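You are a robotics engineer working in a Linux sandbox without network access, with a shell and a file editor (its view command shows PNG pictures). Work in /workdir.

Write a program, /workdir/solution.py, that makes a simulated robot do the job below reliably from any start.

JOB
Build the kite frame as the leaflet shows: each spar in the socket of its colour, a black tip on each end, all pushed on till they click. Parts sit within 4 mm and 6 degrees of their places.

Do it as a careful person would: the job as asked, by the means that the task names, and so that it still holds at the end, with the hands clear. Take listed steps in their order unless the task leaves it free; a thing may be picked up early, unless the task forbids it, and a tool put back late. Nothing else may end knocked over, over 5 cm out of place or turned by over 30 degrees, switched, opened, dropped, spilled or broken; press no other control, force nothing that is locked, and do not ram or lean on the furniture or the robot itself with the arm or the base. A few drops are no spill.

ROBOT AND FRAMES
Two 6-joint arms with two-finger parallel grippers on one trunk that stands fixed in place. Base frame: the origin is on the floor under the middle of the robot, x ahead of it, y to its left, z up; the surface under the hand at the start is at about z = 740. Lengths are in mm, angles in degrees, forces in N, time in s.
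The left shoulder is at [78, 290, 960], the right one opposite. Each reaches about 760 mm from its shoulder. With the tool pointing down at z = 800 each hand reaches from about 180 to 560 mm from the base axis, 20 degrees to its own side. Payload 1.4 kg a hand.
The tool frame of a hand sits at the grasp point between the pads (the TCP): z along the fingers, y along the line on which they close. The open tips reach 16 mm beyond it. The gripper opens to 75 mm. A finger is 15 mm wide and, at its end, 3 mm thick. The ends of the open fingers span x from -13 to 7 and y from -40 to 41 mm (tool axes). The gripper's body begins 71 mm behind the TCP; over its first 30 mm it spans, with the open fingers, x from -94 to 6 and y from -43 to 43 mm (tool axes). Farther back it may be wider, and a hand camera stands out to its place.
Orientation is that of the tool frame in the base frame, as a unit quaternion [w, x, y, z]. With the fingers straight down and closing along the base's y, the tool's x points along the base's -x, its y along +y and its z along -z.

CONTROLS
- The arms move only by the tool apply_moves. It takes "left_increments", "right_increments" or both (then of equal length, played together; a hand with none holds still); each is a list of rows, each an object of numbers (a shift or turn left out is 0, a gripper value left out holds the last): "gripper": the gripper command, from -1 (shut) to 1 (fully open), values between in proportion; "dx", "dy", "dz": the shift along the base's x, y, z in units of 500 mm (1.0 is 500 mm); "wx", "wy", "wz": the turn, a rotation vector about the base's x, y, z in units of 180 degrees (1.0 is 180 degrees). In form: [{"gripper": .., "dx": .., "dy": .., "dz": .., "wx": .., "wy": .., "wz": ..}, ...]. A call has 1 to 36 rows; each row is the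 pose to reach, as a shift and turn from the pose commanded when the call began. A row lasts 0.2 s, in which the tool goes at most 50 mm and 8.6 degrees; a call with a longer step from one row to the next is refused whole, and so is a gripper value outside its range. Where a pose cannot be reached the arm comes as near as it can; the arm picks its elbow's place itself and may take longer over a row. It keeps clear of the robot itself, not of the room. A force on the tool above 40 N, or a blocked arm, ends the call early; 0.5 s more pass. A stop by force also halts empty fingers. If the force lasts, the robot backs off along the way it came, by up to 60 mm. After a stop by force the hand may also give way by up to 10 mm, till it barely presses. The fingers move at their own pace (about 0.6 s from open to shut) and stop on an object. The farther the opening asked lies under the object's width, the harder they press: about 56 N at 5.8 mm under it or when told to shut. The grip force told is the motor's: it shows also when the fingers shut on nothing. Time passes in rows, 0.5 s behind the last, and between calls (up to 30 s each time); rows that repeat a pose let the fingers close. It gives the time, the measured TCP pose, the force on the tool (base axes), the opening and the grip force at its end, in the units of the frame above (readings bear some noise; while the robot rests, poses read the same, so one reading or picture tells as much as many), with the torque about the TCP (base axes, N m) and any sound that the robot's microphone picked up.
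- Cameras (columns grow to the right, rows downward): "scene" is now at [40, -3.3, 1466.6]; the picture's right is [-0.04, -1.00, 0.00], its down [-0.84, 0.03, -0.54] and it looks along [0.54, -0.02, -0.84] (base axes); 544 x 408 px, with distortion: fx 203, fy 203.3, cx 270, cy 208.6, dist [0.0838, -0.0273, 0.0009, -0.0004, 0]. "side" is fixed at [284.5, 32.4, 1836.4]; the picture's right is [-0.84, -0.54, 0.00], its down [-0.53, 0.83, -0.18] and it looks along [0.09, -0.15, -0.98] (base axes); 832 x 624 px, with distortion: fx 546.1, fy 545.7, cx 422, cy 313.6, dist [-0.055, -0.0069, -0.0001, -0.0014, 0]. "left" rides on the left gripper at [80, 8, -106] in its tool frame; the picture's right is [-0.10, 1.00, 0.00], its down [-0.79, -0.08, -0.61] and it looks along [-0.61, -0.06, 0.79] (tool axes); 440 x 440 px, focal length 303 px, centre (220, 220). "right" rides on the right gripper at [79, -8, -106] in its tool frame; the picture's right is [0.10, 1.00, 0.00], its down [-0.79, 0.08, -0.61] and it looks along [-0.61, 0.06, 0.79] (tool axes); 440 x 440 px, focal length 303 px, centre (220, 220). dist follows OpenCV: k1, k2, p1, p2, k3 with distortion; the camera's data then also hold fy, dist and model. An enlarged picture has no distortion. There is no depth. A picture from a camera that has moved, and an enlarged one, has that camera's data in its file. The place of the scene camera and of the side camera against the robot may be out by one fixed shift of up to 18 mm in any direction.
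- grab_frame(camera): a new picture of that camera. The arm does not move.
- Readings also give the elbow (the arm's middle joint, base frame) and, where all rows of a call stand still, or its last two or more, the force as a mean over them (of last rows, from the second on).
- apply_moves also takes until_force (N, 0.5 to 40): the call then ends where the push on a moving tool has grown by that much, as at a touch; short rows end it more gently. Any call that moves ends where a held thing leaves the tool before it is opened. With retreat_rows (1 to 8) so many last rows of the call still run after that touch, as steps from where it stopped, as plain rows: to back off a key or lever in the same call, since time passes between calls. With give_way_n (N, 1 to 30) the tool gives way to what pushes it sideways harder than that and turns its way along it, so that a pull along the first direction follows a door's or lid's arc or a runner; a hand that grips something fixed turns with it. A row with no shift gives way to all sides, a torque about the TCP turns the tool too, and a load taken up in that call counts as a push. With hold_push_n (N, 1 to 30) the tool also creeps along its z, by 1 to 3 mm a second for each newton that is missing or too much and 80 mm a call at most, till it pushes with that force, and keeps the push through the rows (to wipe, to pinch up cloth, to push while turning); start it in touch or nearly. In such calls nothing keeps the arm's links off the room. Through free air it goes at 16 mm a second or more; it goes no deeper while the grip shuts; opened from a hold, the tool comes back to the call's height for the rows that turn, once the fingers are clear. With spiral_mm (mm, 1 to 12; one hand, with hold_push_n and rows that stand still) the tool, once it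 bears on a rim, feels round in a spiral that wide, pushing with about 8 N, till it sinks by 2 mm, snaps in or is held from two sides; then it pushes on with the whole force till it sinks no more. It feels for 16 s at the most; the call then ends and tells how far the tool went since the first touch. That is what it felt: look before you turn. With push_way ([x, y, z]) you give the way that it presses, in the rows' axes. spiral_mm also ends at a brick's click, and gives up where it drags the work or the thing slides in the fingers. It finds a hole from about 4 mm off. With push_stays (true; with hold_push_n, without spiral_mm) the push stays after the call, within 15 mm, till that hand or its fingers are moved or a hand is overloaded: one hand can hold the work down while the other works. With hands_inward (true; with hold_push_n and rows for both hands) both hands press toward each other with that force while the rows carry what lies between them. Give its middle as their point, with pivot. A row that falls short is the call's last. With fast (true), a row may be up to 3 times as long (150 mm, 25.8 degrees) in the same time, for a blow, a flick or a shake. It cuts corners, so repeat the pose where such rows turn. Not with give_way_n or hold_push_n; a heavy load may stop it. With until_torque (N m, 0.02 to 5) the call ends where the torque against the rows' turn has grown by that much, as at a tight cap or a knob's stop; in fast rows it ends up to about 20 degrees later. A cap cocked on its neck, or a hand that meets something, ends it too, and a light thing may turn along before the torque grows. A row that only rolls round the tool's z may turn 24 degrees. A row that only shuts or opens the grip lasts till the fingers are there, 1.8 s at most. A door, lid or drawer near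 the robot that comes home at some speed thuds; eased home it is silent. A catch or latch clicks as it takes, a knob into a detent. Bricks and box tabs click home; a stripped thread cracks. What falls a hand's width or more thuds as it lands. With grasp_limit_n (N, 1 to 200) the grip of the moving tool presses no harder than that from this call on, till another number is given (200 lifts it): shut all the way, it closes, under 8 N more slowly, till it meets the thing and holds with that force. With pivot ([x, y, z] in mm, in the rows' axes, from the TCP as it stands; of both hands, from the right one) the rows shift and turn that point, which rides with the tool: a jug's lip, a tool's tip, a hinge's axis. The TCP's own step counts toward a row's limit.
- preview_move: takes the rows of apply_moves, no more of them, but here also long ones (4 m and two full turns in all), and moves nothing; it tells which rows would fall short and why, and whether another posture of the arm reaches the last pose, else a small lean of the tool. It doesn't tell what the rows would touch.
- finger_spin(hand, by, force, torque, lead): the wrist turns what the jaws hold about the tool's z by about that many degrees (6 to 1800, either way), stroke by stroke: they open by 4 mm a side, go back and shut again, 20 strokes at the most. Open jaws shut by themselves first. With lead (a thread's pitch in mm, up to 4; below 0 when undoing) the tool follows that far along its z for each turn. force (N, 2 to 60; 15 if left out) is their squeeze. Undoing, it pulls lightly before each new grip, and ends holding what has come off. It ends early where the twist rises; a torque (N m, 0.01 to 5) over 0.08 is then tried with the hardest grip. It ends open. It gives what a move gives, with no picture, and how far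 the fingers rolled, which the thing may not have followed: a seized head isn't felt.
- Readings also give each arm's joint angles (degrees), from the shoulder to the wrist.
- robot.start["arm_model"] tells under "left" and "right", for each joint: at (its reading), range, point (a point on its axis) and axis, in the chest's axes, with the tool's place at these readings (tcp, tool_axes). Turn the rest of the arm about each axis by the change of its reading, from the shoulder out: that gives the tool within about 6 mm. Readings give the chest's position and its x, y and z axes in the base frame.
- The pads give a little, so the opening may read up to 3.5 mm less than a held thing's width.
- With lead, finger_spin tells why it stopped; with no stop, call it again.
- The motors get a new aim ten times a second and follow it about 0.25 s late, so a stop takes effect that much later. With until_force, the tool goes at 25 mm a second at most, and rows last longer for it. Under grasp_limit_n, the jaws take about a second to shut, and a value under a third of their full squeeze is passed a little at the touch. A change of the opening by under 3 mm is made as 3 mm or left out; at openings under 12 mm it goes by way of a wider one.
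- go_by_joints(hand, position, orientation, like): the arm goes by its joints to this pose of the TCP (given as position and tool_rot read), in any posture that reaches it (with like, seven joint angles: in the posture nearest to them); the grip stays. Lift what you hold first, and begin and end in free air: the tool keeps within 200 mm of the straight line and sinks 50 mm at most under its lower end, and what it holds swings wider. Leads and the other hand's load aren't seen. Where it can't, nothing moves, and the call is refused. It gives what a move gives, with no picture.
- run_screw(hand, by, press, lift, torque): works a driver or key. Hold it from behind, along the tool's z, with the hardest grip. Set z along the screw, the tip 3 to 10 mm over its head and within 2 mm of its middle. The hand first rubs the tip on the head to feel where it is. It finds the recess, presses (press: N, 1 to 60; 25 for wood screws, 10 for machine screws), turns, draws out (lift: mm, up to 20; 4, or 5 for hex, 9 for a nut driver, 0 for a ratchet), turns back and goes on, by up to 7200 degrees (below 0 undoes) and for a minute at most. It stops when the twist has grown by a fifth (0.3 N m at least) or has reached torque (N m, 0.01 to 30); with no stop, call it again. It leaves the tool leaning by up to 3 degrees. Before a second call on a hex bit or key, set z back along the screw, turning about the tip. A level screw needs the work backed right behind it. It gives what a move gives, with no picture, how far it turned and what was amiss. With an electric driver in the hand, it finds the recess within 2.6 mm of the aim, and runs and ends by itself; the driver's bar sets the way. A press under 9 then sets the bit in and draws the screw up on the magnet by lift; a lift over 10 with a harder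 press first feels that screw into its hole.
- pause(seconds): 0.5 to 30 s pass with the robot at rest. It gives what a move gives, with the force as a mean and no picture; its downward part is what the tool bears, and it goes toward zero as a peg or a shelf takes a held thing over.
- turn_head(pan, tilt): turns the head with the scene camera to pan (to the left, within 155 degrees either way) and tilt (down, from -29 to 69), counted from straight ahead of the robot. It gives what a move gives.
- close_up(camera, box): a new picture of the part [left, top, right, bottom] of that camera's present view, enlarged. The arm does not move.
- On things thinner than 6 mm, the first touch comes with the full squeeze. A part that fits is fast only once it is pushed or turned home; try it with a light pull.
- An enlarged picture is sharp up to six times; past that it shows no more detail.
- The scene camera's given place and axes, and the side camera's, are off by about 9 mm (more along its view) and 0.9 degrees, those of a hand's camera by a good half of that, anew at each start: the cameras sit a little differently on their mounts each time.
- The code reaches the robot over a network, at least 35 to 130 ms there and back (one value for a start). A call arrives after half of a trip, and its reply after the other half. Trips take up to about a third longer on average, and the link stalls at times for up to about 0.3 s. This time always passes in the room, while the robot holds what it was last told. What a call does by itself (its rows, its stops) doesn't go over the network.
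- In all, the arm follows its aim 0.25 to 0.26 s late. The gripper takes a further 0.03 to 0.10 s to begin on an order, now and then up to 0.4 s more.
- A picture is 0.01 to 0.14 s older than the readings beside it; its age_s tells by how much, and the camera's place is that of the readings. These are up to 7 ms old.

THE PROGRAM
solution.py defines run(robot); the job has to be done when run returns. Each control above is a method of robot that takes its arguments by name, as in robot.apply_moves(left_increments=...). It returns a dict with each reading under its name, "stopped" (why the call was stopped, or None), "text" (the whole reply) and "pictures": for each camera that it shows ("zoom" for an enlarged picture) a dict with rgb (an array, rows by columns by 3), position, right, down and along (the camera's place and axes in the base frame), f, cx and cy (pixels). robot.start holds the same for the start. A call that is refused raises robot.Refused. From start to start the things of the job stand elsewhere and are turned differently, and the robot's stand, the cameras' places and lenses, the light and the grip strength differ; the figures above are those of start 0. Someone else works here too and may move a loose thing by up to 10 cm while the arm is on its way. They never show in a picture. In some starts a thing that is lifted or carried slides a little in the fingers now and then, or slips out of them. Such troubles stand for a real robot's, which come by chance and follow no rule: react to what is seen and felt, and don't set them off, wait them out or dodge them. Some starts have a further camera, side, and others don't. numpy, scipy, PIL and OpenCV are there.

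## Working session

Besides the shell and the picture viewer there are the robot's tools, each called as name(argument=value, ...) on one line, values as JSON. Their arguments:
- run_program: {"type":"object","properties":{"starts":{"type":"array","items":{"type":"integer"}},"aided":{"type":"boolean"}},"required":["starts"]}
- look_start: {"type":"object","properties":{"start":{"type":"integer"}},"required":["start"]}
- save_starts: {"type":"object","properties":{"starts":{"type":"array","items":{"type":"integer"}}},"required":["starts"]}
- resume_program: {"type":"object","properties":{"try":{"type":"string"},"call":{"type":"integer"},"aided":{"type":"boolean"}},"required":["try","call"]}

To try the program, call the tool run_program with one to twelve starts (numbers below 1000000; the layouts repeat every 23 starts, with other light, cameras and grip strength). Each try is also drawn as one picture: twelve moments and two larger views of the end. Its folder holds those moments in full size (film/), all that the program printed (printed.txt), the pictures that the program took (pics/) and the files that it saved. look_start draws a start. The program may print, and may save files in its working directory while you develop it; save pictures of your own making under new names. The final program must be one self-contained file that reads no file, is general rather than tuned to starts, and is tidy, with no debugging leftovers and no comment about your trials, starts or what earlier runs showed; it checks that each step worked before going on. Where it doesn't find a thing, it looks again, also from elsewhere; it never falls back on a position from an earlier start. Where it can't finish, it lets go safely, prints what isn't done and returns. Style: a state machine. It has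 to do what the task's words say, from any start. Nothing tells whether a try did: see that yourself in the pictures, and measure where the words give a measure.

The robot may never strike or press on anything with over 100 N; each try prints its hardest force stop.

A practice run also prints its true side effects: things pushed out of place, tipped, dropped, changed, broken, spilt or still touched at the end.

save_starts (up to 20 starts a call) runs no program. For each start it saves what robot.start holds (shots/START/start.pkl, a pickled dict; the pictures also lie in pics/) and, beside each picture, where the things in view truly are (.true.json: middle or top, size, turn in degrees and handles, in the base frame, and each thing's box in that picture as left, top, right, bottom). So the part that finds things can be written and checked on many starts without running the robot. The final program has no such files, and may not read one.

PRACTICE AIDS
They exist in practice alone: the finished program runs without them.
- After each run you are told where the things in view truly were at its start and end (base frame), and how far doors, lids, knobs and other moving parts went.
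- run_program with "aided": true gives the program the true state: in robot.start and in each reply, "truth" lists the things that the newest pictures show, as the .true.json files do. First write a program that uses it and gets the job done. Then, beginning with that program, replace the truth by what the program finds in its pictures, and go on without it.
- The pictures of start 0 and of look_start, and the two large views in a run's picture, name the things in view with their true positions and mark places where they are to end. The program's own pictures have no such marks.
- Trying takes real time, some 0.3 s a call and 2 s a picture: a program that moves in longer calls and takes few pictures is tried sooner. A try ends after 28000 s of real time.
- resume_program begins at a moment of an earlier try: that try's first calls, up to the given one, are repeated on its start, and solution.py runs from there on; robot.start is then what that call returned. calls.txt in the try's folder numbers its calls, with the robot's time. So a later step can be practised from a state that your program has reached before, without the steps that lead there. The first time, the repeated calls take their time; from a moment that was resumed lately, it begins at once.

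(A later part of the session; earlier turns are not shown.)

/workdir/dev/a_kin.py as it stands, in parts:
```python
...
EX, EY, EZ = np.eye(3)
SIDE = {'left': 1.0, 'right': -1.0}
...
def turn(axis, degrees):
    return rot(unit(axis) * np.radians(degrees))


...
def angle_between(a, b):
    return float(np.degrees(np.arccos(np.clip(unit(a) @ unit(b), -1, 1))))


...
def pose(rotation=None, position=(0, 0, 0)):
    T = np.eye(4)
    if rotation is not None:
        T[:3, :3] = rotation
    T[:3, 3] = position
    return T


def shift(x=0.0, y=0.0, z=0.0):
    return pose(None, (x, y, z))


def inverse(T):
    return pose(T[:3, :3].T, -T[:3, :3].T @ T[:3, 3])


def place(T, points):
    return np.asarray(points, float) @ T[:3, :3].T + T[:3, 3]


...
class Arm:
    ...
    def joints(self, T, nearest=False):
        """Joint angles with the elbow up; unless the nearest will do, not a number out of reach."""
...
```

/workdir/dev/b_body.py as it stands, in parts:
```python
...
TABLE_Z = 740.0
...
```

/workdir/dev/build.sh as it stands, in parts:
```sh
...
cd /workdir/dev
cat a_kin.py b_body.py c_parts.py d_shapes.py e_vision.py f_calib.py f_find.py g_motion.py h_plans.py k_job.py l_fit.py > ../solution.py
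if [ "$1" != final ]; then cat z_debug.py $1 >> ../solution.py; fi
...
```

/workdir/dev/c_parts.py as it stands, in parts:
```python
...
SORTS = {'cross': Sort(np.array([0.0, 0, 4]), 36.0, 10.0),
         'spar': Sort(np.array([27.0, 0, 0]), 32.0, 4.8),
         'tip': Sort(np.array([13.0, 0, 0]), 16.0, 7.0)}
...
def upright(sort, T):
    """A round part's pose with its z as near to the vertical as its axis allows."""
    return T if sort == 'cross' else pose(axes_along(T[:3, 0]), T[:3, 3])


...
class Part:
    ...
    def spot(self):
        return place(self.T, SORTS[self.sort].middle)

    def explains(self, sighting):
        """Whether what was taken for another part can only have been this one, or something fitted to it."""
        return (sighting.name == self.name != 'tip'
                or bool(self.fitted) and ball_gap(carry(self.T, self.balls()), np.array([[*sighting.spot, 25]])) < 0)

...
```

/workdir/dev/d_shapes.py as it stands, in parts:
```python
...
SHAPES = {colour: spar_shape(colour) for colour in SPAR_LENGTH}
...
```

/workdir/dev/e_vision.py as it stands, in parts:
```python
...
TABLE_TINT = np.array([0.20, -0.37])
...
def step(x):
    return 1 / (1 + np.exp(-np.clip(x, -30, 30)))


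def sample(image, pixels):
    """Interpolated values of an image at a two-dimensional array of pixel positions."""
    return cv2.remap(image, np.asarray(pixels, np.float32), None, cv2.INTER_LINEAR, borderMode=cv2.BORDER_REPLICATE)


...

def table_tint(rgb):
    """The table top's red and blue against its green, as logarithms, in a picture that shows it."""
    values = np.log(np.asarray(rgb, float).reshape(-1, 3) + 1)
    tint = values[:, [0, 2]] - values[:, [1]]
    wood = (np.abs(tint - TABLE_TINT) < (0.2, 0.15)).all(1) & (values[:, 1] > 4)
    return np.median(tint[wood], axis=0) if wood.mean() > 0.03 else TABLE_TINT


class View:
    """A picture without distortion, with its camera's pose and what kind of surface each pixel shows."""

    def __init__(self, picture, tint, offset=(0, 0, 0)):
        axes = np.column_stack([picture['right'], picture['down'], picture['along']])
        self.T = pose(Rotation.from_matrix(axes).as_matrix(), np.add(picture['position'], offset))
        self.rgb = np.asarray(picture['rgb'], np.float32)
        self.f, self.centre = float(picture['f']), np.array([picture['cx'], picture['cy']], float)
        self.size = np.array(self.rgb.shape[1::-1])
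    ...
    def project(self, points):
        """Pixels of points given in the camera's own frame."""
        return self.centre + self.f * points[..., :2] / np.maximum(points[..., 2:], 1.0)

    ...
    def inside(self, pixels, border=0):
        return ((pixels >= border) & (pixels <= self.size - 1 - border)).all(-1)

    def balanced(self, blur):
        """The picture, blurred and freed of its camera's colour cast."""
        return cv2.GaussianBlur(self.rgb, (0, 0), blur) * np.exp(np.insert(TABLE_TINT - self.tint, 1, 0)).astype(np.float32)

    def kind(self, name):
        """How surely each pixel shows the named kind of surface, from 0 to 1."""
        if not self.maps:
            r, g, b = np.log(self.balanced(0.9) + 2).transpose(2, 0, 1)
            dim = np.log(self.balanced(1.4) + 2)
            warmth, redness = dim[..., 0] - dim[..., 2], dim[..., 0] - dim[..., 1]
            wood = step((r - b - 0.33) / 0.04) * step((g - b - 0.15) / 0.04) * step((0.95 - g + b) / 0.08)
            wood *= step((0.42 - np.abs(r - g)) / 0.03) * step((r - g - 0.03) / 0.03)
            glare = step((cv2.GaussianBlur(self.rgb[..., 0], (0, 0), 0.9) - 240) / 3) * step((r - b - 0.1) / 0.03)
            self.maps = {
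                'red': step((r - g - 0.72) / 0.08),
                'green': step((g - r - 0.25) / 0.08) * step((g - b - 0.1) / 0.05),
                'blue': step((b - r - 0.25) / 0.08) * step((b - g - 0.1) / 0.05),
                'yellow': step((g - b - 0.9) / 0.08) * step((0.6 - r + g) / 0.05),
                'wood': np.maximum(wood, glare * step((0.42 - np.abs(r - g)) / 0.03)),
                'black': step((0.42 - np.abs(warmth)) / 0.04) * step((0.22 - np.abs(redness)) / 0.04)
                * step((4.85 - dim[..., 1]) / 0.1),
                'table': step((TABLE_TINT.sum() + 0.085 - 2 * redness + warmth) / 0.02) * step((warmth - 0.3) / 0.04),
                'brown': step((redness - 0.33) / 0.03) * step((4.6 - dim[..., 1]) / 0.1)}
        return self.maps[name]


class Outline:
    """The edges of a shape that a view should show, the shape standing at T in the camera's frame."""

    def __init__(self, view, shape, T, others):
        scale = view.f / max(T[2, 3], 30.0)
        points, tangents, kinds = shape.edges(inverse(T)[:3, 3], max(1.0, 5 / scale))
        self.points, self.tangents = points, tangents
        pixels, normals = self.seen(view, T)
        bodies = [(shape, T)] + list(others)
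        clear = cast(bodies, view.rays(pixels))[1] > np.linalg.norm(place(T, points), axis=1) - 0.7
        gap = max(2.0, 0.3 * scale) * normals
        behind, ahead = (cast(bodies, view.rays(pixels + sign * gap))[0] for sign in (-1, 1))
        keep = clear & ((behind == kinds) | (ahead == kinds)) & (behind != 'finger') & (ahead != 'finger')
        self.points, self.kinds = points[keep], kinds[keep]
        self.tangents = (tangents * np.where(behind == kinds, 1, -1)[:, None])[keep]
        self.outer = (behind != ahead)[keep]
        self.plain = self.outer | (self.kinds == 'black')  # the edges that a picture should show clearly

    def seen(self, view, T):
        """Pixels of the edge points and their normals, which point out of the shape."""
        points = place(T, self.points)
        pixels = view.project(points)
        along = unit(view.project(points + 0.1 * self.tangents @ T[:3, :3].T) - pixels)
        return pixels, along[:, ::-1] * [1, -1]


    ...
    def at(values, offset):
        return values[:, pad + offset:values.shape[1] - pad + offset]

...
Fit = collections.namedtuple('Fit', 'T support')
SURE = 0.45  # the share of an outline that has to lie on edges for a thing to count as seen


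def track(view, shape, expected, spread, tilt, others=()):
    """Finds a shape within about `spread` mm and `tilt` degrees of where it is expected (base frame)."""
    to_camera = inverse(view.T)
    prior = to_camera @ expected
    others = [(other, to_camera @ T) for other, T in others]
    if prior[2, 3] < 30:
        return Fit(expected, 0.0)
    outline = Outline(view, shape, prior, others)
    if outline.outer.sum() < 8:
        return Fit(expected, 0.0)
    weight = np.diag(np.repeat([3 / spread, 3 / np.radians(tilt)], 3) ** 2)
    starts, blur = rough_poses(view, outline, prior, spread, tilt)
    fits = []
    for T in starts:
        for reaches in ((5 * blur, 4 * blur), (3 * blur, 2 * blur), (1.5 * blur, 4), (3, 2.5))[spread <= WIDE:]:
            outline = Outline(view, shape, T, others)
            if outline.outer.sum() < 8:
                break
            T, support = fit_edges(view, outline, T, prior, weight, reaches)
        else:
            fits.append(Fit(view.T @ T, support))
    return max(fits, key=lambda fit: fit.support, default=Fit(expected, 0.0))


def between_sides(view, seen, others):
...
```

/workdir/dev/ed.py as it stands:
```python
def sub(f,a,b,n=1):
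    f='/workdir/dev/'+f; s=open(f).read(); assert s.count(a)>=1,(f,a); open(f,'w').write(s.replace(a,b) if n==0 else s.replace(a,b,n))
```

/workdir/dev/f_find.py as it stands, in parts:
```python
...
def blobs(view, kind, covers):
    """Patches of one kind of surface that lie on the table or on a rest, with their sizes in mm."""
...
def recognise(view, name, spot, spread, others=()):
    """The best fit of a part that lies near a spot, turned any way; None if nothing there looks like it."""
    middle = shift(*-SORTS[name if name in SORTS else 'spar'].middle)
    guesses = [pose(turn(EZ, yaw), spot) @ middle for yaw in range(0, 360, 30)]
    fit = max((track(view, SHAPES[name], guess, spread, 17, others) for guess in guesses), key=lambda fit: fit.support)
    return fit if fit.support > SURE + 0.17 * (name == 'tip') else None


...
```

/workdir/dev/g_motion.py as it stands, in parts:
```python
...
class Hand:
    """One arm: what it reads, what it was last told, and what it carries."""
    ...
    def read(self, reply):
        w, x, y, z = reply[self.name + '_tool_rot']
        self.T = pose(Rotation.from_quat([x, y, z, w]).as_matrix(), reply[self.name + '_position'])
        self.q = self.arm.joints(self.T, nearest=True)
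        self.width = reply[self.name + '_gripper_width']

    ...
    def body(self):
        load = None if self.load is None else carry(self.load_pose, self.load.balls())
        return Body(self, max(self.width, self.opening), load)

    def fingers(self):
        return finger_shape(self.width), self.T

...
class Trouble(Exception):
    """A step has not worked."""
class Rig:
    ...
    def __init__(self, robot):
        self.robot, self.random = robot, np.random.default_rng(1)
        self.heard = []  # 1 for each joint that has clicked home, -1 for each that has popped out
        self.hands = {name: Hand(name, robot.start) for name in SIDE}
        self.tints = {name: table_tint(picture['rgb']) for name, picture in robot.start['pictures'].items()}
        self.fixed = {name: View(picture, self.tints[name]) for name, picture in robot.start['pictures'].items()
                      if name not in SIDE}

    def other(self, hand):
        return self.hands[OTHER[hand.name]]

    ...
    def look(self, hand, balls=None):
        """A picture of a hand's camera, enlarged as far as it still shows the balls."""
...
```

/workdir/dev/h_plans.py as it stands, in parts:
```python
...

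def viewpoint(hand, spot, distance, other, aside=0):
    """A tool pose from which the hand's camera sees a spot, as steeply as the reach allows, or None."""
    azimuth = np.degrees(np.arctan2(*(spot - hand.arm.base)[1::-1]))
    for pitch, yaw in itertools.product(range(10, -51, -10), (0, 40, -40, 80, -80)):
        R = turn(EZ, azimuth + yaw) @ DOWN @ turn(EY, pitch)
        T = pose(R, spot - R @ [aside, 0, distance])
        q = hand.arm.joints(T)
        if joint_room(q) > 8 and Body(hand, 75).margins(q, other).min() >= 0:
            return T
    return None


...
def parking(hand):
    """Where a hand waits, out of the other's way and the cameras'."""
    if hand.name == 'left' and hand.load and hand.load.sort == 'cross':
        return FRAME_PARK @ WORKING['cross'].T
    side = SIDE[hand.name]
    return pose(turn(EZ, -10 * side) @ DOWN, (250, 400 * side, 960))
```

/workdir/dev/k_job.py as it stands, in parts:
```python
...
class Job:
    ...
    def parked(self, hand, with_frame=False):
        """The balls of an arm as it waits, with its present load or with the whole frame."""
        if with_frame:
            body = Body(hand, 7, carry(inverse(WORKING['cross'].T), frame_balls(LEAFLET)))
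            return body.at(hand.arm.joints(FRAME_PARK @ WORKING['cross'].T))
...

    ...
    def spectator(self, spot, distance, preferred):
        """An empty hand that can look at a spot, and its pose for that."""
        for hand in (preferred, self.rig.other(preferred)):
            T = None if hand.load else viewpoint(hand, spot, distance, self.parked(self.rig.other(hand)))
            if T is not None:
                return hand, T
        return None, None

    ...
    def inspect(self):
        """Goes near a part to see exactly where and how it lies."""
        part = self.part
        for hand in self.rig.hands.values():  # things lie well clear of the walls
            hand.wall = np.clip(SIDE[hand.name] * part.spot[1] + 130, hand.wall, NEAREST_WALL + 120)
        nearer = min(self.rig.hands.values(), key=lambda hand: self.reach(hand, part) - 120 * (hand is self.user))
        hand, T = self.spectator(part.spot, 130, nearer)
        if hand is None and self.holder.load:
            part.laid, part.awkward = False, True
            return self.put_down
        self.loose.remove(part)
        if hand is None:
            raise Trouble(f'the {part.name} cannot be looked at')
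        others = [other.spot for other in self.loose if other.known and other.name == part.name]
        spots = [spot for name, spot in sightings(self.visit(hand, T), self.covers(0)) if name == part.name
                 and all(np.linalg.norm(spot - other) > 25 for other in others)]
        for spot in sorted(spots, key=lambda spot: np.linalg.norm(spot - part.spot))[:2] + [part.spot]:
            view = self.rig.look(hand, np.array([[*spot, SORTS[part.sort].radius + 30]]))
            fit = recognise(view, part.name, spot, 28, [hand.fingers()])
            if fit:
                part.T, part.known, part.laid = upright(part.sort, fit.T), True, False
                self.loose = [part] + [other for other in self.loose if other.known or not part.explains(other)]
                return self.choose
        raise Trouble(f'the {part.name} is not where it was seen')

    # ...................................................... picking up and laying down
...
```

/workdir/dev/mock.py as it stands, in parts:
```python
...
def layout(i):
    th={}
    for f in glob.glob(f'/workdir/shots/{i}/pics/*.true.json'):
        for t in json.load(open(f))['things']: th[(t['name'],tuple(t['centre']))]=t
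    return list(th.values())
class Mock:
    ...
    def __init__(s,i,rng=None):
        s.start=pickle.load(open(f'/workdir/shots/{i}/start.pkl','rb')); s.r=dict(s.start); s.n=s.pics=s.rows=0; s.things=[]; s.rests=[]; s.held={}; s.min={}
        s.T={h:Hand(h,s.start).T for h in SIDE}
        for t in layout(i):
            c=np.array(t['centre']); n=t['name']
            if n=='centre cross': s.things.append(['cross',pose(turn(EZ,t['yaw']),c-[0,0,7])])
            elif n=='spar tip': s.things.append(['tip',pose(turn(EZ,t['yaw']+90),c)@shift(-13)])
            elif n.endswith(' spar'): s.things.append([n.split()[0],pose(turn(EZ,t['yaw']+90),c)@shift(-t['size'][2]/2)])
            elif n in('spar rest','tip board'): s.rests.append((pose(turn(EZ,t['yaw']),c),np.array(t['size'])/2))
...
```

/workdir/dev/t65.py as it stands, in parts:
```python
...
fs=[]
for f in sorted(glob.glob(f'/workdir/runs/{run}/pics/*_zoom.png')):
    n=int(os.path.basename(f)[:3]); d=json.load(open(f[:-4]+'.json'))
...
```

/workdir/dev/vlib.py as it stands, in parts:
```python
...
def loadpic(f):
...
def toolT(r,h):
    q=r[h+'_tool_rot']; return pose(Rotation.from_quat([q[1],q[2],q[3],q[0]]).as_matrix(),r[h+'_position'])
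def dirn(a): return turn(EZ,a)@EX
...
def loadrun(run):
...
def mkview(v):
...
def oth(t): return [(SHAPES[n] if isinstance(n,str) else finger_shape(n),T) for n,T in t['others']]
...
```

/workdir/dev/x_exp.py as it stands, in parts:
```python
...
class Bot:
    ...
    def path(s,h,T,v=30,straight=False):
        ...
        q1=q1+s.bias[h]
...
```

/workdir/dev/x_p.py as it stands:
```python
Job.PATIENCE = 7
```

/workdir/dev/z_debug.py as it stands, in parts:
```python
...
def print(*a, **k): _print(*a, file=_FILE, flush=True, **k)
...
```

```bash
cd /workdir/dev; PYTHONPATH=. python3 - <<'EOF'
from ed import sub
s=open('e_vision.py').read()
a=s.index("def table_tint(rgb):"); b=s.index("class View:")
s=s[:a]+s[b:]
s=s.replace("class Outline:", '''def table_tint(picture):
    """The table top's red and blue against its green, as logarithms, in a picture that shows it."""
    view, tint = View(picture, TABLE_TINT), TABLE_TINT
    table = np.dstack(np.meshgrid(range(200, 660, 5), range(-500, 500, 5), TABLE_Z))
    pixels = view.project(place(inverse(view.T), table))
    values = np.log(sample(view.rgb, pixels)[view.inside(pixels)] + 1)
    tints = (values[:, [0, 2]] - values[:, [1]])[values[:, 1] > 4]
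    for window in ((0.3, 0.17), (0.15, 0.12)):
        wood = tints[(np.abs(tints - tint) < window).all(1)]
        tint = np.median(wood, axis=0) if len(wood) > 300 else tint
    return tint


class Outline:''')
open('e_vision.py','w').write(s)
sub('g_motion.py', "table_tint(picture['rgb'])", "table_tint(picture)")
sub('e_vision.py', """            self.maps = {
""", """            shade = step((3.9 - dim[..., 1]) / 0.15)  # what lies in shadow is lit by the table, and looks warmer
            self.maps = {
""")
sub('e_vision.py', """                'black': step((0.42 - np.abs(warmth)) / 0.04) * step((0.22 - np.abs(redness)) / 0.04)
                * step((4.85 - dim[..., 1]) / 0.1),
""", """                'black': step((0.42 + 0.12 * shade - np.abs(warmth)) / 0.04)
                * step((0.22 + 0.05 * shade - np.abs(redness)) / 0.04) * step((4.85 - dim[..., 1]) / 0.1),
""")
EOF
cat > t74.py <<'EOF'
exec(open('/workdir/dev/vlib.py').read())
D=pickle.load(open('/workdir/dev/tips.pkl','rb'))
I=[i for i,d in enumerate(D) if d['state']=='inspect' and d['best']['support']>0.3]
I=sorted(I,key=lambda i:D[i]['best']['support']); I=(I[:24]+I[24::12])[int(sys.argv[1])::2]
for i in I:
    d=D[i]; v=mkview(d['view']); t=d['best']; spot=place(t['expected'],[13,0,0]); R=[]
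    for sp in (28,40):
        t0=time.time(); f=max((track(v,SHAPES['tip'],pose(turn(EZ,y),spot)@shift(-13),sp,17,oth(t)) for y in range(0,360,30)),key=lambda f:f.support); R.append(f)
    print(i,d['run'][9:],'%.2f > %.2f %.2f'%(t['support'],R[0].support,R[1].support),'gap %.0f %.0f'%(np.linalg.norm(place(R[0].T,[13,0,0])-place(R[1].T,[13,0,0])),angle_between(R[0].T[:3,0],R[1].T[:3,0])),'z %.0f'%R[1].T[2,3],'%.1fs'%(time.time()-t0),flush=True)
EOF
export OMP_NUM_THREADS=1 OPENBLAS_NUM_THREADS=1; python3 t74.py 0 > /tmp/o1 2>&1 & python3 t74.py 1 > /tmp/o2 2>&1; wait; paste /tmp/o1 /tmp/o2; python3 - <<'EOF'
exec(open('/workdir/dev/vlib.py').read())
print(table_tint(loadpic('/workdir/runs/036_start172/pics/000_right.png')))
EOF
```

```text
1406 151 0.32 > 0.42 0.79 gap 21 172 z 774 4.0s	1398 151 0.48 > 0.53 0.88 gap 12 167 z 778 4.1s
1402 151 0.51 > 0.49 0.84 gap 12 166 z 778 4.2s	1409 151 0.52 > 0.55 0.57 gap 58 87 z 742 3.3s
1405 151 0.54 > 0.54 0.71 gap 45 87 z 754 3.4s	1401 151 0.56 > 0.54 0.66 gap 44 93 z 752 3.4s
302 123 0.57 > 0.56 0.63 gap 52 150 z 775 3.3s	1397 151 0.61 > 0.59 0.68 gap 11 9 z 751 3.3s
139 118 0.64 > 0.76 0.80 gap 6 2 z 744 4.0s	1410 151 0.64 > 0.49 0.88 gap 16 167 z 778 4.1s
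96 116 0.66 > 0.77 0.77 gap 0 0 z 765 4.0s	1285 147 0.67 > 0.74 0.79 gap 5 1 z 765 4.1s
400 116 0.67 > 0.76 0.76 gap 1 1 z 766 4.4s	985 140 0.70 > 0.81 0.81 gap 1 1 z 762 4.1s
135 118 0.70 > 0.85 0.85 gap 3 2 z 741 4.1s	858 136 0.70 > 0.72 0.74 gap 0 0 z 751 4.1s
384 116 0.71 > 0.82 0.78 gap 5 3 z 762 4.1s	83 116 0.71 > 0.78 0.78 gap 0 0 z 761 4.2s
1137 136 0.71 > 0.73 0.75 gap 0 0 z 754 4.1s	244 121 0.71 > 0.88 0.88 gap 0 0 z 757 4.0s
1203 144 0.71 > 0.77 0.77 gap 0 0 z 756 4.0s	1198 144 0.72 > 0.80 0.80 gap 0 0 z 756 4.1s
1023 142 0.72 > 0.73 0.75 gap 5 2 z 764 3.9s	105 117 0.72 > 0.82 0.82 gap 0 0 z 760 3.9s
387 116 0.72 > 0.80 0.81 gap 0 0 z 760 4.0s	1742 159 0.75 > 0.77 0.80 gap 1 2 z 722 4.0s
7 113 0.77 > 0.79 0.81 gap 6 3 z 755 4.0s	1575 154 0.78 > 0.81 0.84 gap 1 1 z 763 4.3s
423 119 0.79 > 0.88 0.86 gap 1 1 z 763 4.9s	1570 154 0.80 > 0.80 0.81 gap 0 0 z 760 4.0s
831 135 0.82 > 0.87 0.87 gap 0 0 z 755 4.2s	1319 148 0.83 > 0.86 0.87 gap 1 0 z 766 4.0s
347 124 0.84 > 0.87 0.89 gap 1 1 z 763 4.0s	1585 155 0.85 > 0.85 0.84 gap 3 2 z 761 4.0s
1799 161 0.86 > 0.89 0.89 gap 0 0 z 762 3.9s	1822 162 0.87 > 0.93 0.92 gap 0 1 z 766 4.0s
413 119 0.88 > 0.94 0.95 gap 0 0 z 764 4.0s	871 136 0.89 > 0.94 0.92 gap 0 0 z 755 3.8s
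739 129 0.90 > 0.96 0.96 gap 0 0 z 757 4.2s	416 119 0.91 > 0.91 0.93 gap 0 0 z 764 4.0s
1095 134 0.92 > 0.91 0.93 gap 0 0 z 767 4.1s	1556 154 0.93 > 0.96 0.94 gap 0 0 z 759 4.0s
621 130 0.95 > 0.94 0.94 gap 0 1 z 759 3.7s	1160 143 0.99 > 0.99 0.99 gap 0 0 z 764 4.0s
[ 0.41 -0.45]
```

```bash
cd /workdir/dev; cat > t75.py <<'EOF'
exec(open('/workdir/dev/vlib.py').read())
def truth(i):
    th={}
    for f in glob.glob(f'/workdir/shots/{i}/pics/*.true.json'):
        for t in json.load(open(f))['things']:
            if t['name']=='spar tip': th[tuple(t['centre'])]=1
    return np.array(list(th))
def old(v):
    dim=np.log(v.balanced(1.4)+2); w,r=dim[...,0]-dim[...,2],dim[...,0]-dim[...,1]
    v.kind('black'); v.maps['black']=step((.42-np.abs(w))/.04)*step((.22-np.abs(r))/.04)*step((4.85-dim[...,1])/.1)
runs={}
for d in sorted(glob.glob('/workdir/runs/03[1-6]_*')): runs[int(d.split('start')[1])]=d
tot=collections.Counter()
for st,d in list(runs.items())[int(sys.argv[1])::2]:
    Tt=truth(st%23); cams={c:loadpic(f'{d}/pics/000_{c}.png') for c in('scene','side') if os.path.exists(f'{d}/pics/000_{c}.png')}
    tints={c:table_tint(p) for c,p in cams.items()}; res={m:collections.defaultdict(list) for m in('old','new')}
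    for f in sorted(glob.glob(d+'/pics/*_zoom.png'))[:40]:
        p=loadpic(f); cam=[c for c in cams if np.linalg.norm(np.subtract(cams[c]['position'],p['position']))<5]
        if not cam: break
        for m in res:
            v=View(p,tints[cam[0]])
            if m=='old': old(v)
            for b in blobs(v,'black',np.zeros((0,4))):
                if 6.5<b.thickness<20 and 11<b.length<40:
                    e=np.linalg.norm(Tt[:,:2]-b.spot[:2],axis=1); k=(cam[0],int(e.argmin())) if e.min()<26 else 'false'
                    if k=='false' or not any(res[m][k]): res[m][k].append(recognise(v,'tip',b.spot,10) is not None)
    o={m:(sorted(k for k,x in r.items() if k!='false' and any(x)),len(r['false']),sum(r['false'])) for m,r in res.items()}
    for m in o: tot[m,'true']+=len(o[m][0]); tot[m,'cands']+=o[m][1]; tot[m,'false']+=o[m][2]
    if o['old'][0]!=o['new'][0] or o['old'][2]!=o['new'][2]: print(st,'lost',set(o['old'][0])-set(o['new'][0]),'won',set(o['new'][0])-set(o['old'][0]),o['old'][1:],o['new'][1:],flush=True)
print(dict(tot))
EOF
export OMP_NUM_THREADS=1 OPENBLAS_NUM_THREADS=1; timeout 560 python3 t75.py 0 > /tmp/o1 2>&1 & timeout 560 python3 t75.py 1 > /tmp/o2 2>&1; wait; cat /tmp/o1 /tmp/o2
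```

```text
116 lost set() won {('scene', 2)} (8, 7) (7, 5)
120 lost set() won {('scene', 1)} (14, 3) (17, 2)
134 lost {('scene', 0)} won set() (0, 0) (8, 0)
150 lost set() won set() (10, 8) (14, 6)
```

```bash
cd /workdir/dev; cat > t76.py <<'EOF'
exec(open('/workdir/dev/vlib.py').read())
rng=np.random.default_rng(0); R=[]
if sys.argv[1]=='held':
  for d in sorted(glob.glob('/workdir/runs/03[345]_*')):
    V,TR=loadrun(os.path.basename(d)); ts=[t for t in TR if t['name']=='tip' and t['state'] in('present','align')]
    for t in [ts[i] for i in rng.choice(len(ts),6,replace=False)]:
        f=track(mkview(V[t['view']]),SHAPES['tip'],t['expected'],t['spread'],t['tilt'],oth(t))
        R.append((t['support'],f.support,*place(inverse(t['T']),f.T[:3,3]),angle_between(f.T[:3,0],t['T'][:3,0])))
  print(np.percentile(R,[0,5,50,95,100],axis=0))
else:
  for d in sorted(glob.glob('/workdir/runs/03[35]_*')):
    V,TR=loadrun(os.path.basename(d)); by=collections.defaultdict(list)
    for t in TR:
        if t['name']!='tip' and t['state']=='inspect': by[t['view']].append(t)
    B=sorted([max(ts,key=lambda t:t['support']) for ts in by.values()],key=lambda t:t['support'])
    for t in [b for b in B if b['support']>0.3][:2]:
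        sort=t['name'] if t['name']=='cross' else 'spar'; spot=place(t['expected'],SORTS[sort].middle)
        f=recognise(mkview(V[t['view']]),t['name'],spot,40,oth(t))
        print(d[-3:],t['name'],'%.2f'%t['support'],'>',f and '%.2f %.0fmm %.0fdeg'%(f.support,np.linalg.norm(place(f.T,SORTS[sort].middle)-place(t['T'],SORTS[sort].middle)),angle_between(f.T[:3,0],t['T'][:3,0])),end=' | ',flush=True)
EOF
export OMP_NUM_THREADS=1 OPENBLAS_NUM_THREADS=1; timeout 560 python3 t76.py held > /tmp/o1 2>&1 & timeout 560 python3 t76.py other > /tmp/o2 2>&1; wait; cat /tmp/o1 /tmp/o2
```

```text
[[ 0.43  0.5  -1.05 -1.17 -4.2   0.  ]
 [ 0.68  0.83 -0.53 -0.45 -1.41  0.01]
 [ 0.93  1.01 -0.   -0.    0.02  0.45]
 [ 1.14  1.17  0.74  0.43  1.23  2.88]
 [ 1.22  1.23  2.19  1.08  2.26  4.  ]]
129 yellow 0.82 > 0.85 1mm 0deg | 129 red 0.82 > 0.82 1mm 1deg | 131 yellow 0.84 > 0.84 2mm 1deg | 131 blue 0.84 > 0.84 0mm 0deg | 134 red 0.83 > 0.84 1mm 0deg | 134 red 0.84 > 0.86 1mm 0deg | 135 red 0.78 > 0.81 1mm 0deg | 135 green 0.80 > 0.81 0mm 0deg | 136 green 0.86 > 0.86 1mm 0deg | 136 blue 0.87 > 0.86 1mm 0deg | 137 red 0.74 > 0.74 1mm 0deg | 137 green 0.80 > 0.81 1mm 1deg | 138 green 0.84 > 0.87 0mm 0deg | 138 yellow 0.84 > 0.83 0mm 0deg | 139 red 0.80 > 0.79 0mm 0deg | 139 green 0.83 > 0.84 0mm 0deg | 140 cross 0.77 > 0.77 0mm 0deg | 140 green 0.81 > 0.82 2mm 0deg | 141 red 0.79 > 0.82 1mm 0deg | 141 green 0.82 > 0.89 0mm 0deg | 142 cross 0.79 > 0.79 0mm 0deg | 142 yellow 0.80 > 0.80 0mm 0deg | 143 green 0.85 > 0.88 1mm 1deg | 143 yellow 0.88 > 0.90 0mm 0deg | 148 cross 0.83 > 0.87 1mm 0deg | 148 green 0.83 > 0.83 0mm 0deg | 149 red 0.72 > 0.78 1mm 1deg | 149 yellow 0.83 > 0.75 1mm 1deg | 153 cross 0.83 > 0.81 0mm 0deg | 153 red 0.84 > 0.86 0mm 0deg | 154 green 0.73 > 0.73 1mm 1deg | 154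 cross 0.80 > 0.80 0mm 0deg | 155 yellow 0.77 > 0.83 1mm 2deg | 155 green 0.83 > 0.86 0mm 1deg | 156 yellow 0.86 > 0.86 1mm 1deg | 156 green 0.87 > 0.85 1mm 0deg | 157 red 0.85 > 0.86 0mm 0deg | 157 yellow 0.88 > 0.89 0mm 0deg | 158 yellow 0.84 > 0.85 0mm 0deg | 158 green 0.85 > 0.86 1mm 1deg | 159 yellow 0.80 > 0.81 2mm 0deg | 159 green 0.80 > 0.86 3mm 3deg | 160 red 0.81 > 0.83 1mm 0deg | 160 green 0.84 > 0.89 1mm 1deg | 161 red 0.62 > 0.74 1mm 1deg | 161 yellow 0.72 > 0.82 0mm 0deg | 162 red 0.81 > 0.84 1mm 1deg | 162 green 0.85 > 0.87 0mm 1deg | 
```

```bash
cd /workdir/dev; PYTHONPATH=. python3 - <<'EOF'
from ed import sub
sub('k_job.py', """        for spot in sorted(spots, key=lambda spot: np.linalg.norm(spot - part.spot))[:2] + [part.spot]:
            view = self.rig.look(hand, np.array([[*spot, SORTS[part.sort].radius + 30]]))
            fit = recognise(view, part.name, spot, 28, [hand.fingers()])
            if fit:
                part.T, part.known, part.laid = upright(part.sort, fit.T), True, False
                self.loose = [part] + [other for other in self.loose if other.known or not part.explains(other)]
                return self.choose
        raise Trouble(f'the {part.name} is not where it was seen')
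""", """        fits = []
        for spot in sorted(spots, key=lambda spot: np.linalg.norm(spot - part.spot))[:2] + [part.spot]:
            view = self.rig.look(hand, np.array([[*spot, SORTS[part.sort].radius + 30]]))
            fits += filter(None, [recognise(view, part.name, spot, 40, [hand.fingers()])])
            if fits and fits[-1].support > BEYOND_DOUBT:
                break
        if not fits:
            raise Trouble(f'the {part.name} is not where it was seen')
        part.T, part.known, part.laid = upright(part.sort, max(fits, key=lambda fit: fit.support).T), True, False
        self.loose = [part] + [other for other in self.loose if other.known or not part.explains(other)]
        return self.choose
""")
sub('e_vision.py', """SURE = 0.45  # the share of an outline that has to lie on edges for a thing to count as seen
""", """SURE, BEYOND_DOUBT = 0.45, 0.75  # the share of an outline that has to lie on edges for a thing to count as seen
""")
sub('k_job.py', '''        """An empty hand that can look at a spot, and its pose for that."""
        for hand in (preferred, self.rig.other(preferred)):
            T = None if hand.load else viewpoint(hand, spot, distance, self.parked(self.rig.other(hand)))
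''', '''        """An empty hand that can look at a spot, and its pose for that; after each trouble it looks from elsewhere."""
        distance, yaws = distance + 35 * (self.troubles % 3), np.roll(YAWS, -self.troubles)
        for hand in (preferred, self.rig.other(preferred)):
            T = None if hand.load else viewpoint(hand, spot, distance, self.parked(self.rig.other(hand)), yaws=yaws)
''')
sub('h_plans.py', "def viewpoint(hand, spot, distance, other, aside=0):", "YAWS = (0, 40, -40, 80, -80)\n\n\ndef viewpoint(hand, spot, distance, other, aside=0, yaws=YAWS):")
sub('h_plans.py', "itertools.product(range(10, -51, -10), (0, 40, -40, 80, -80))", "itertools.product(range(10, -51, -10), yaws)")
EOF
./build.sh x_p.py; cat > t77.py <<'EOF'
exec(open('/workdir/dev/vlib.py').read())
st=pickle.load(open('/workdir/shots/0/start.pkl','rb')); H={n:Hand(n,st) for n in SIDE}
h=H['right']; other=H['left'].body().at(H['left'].arm.joints(parking(H['left']))); h.wall=600
for dist in (130,165,200,210,245,280):
    print(dist,' '.join(''.join('#' if viewpoint(h,np.array([x,y,755.]),dist,other) is not None else '.' for x in range(200,761,40)) for y in (-460,-300,-100,60,200)))
EOF
OMP_NUM_THREADS=1 python3 t77.py
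```

```text
1799 ../solution.py
130 ##############. ############### ##############. ##############. ############...
165 ############### ############### ############### ##############. #############..
200 ############### ############### ############### ############### ##############.
210 ############### ############### ############### ############### ##############.
245 ############### .############## ############### ############### ##############.
280 ..############# ...############ .############## ############### ###############
```

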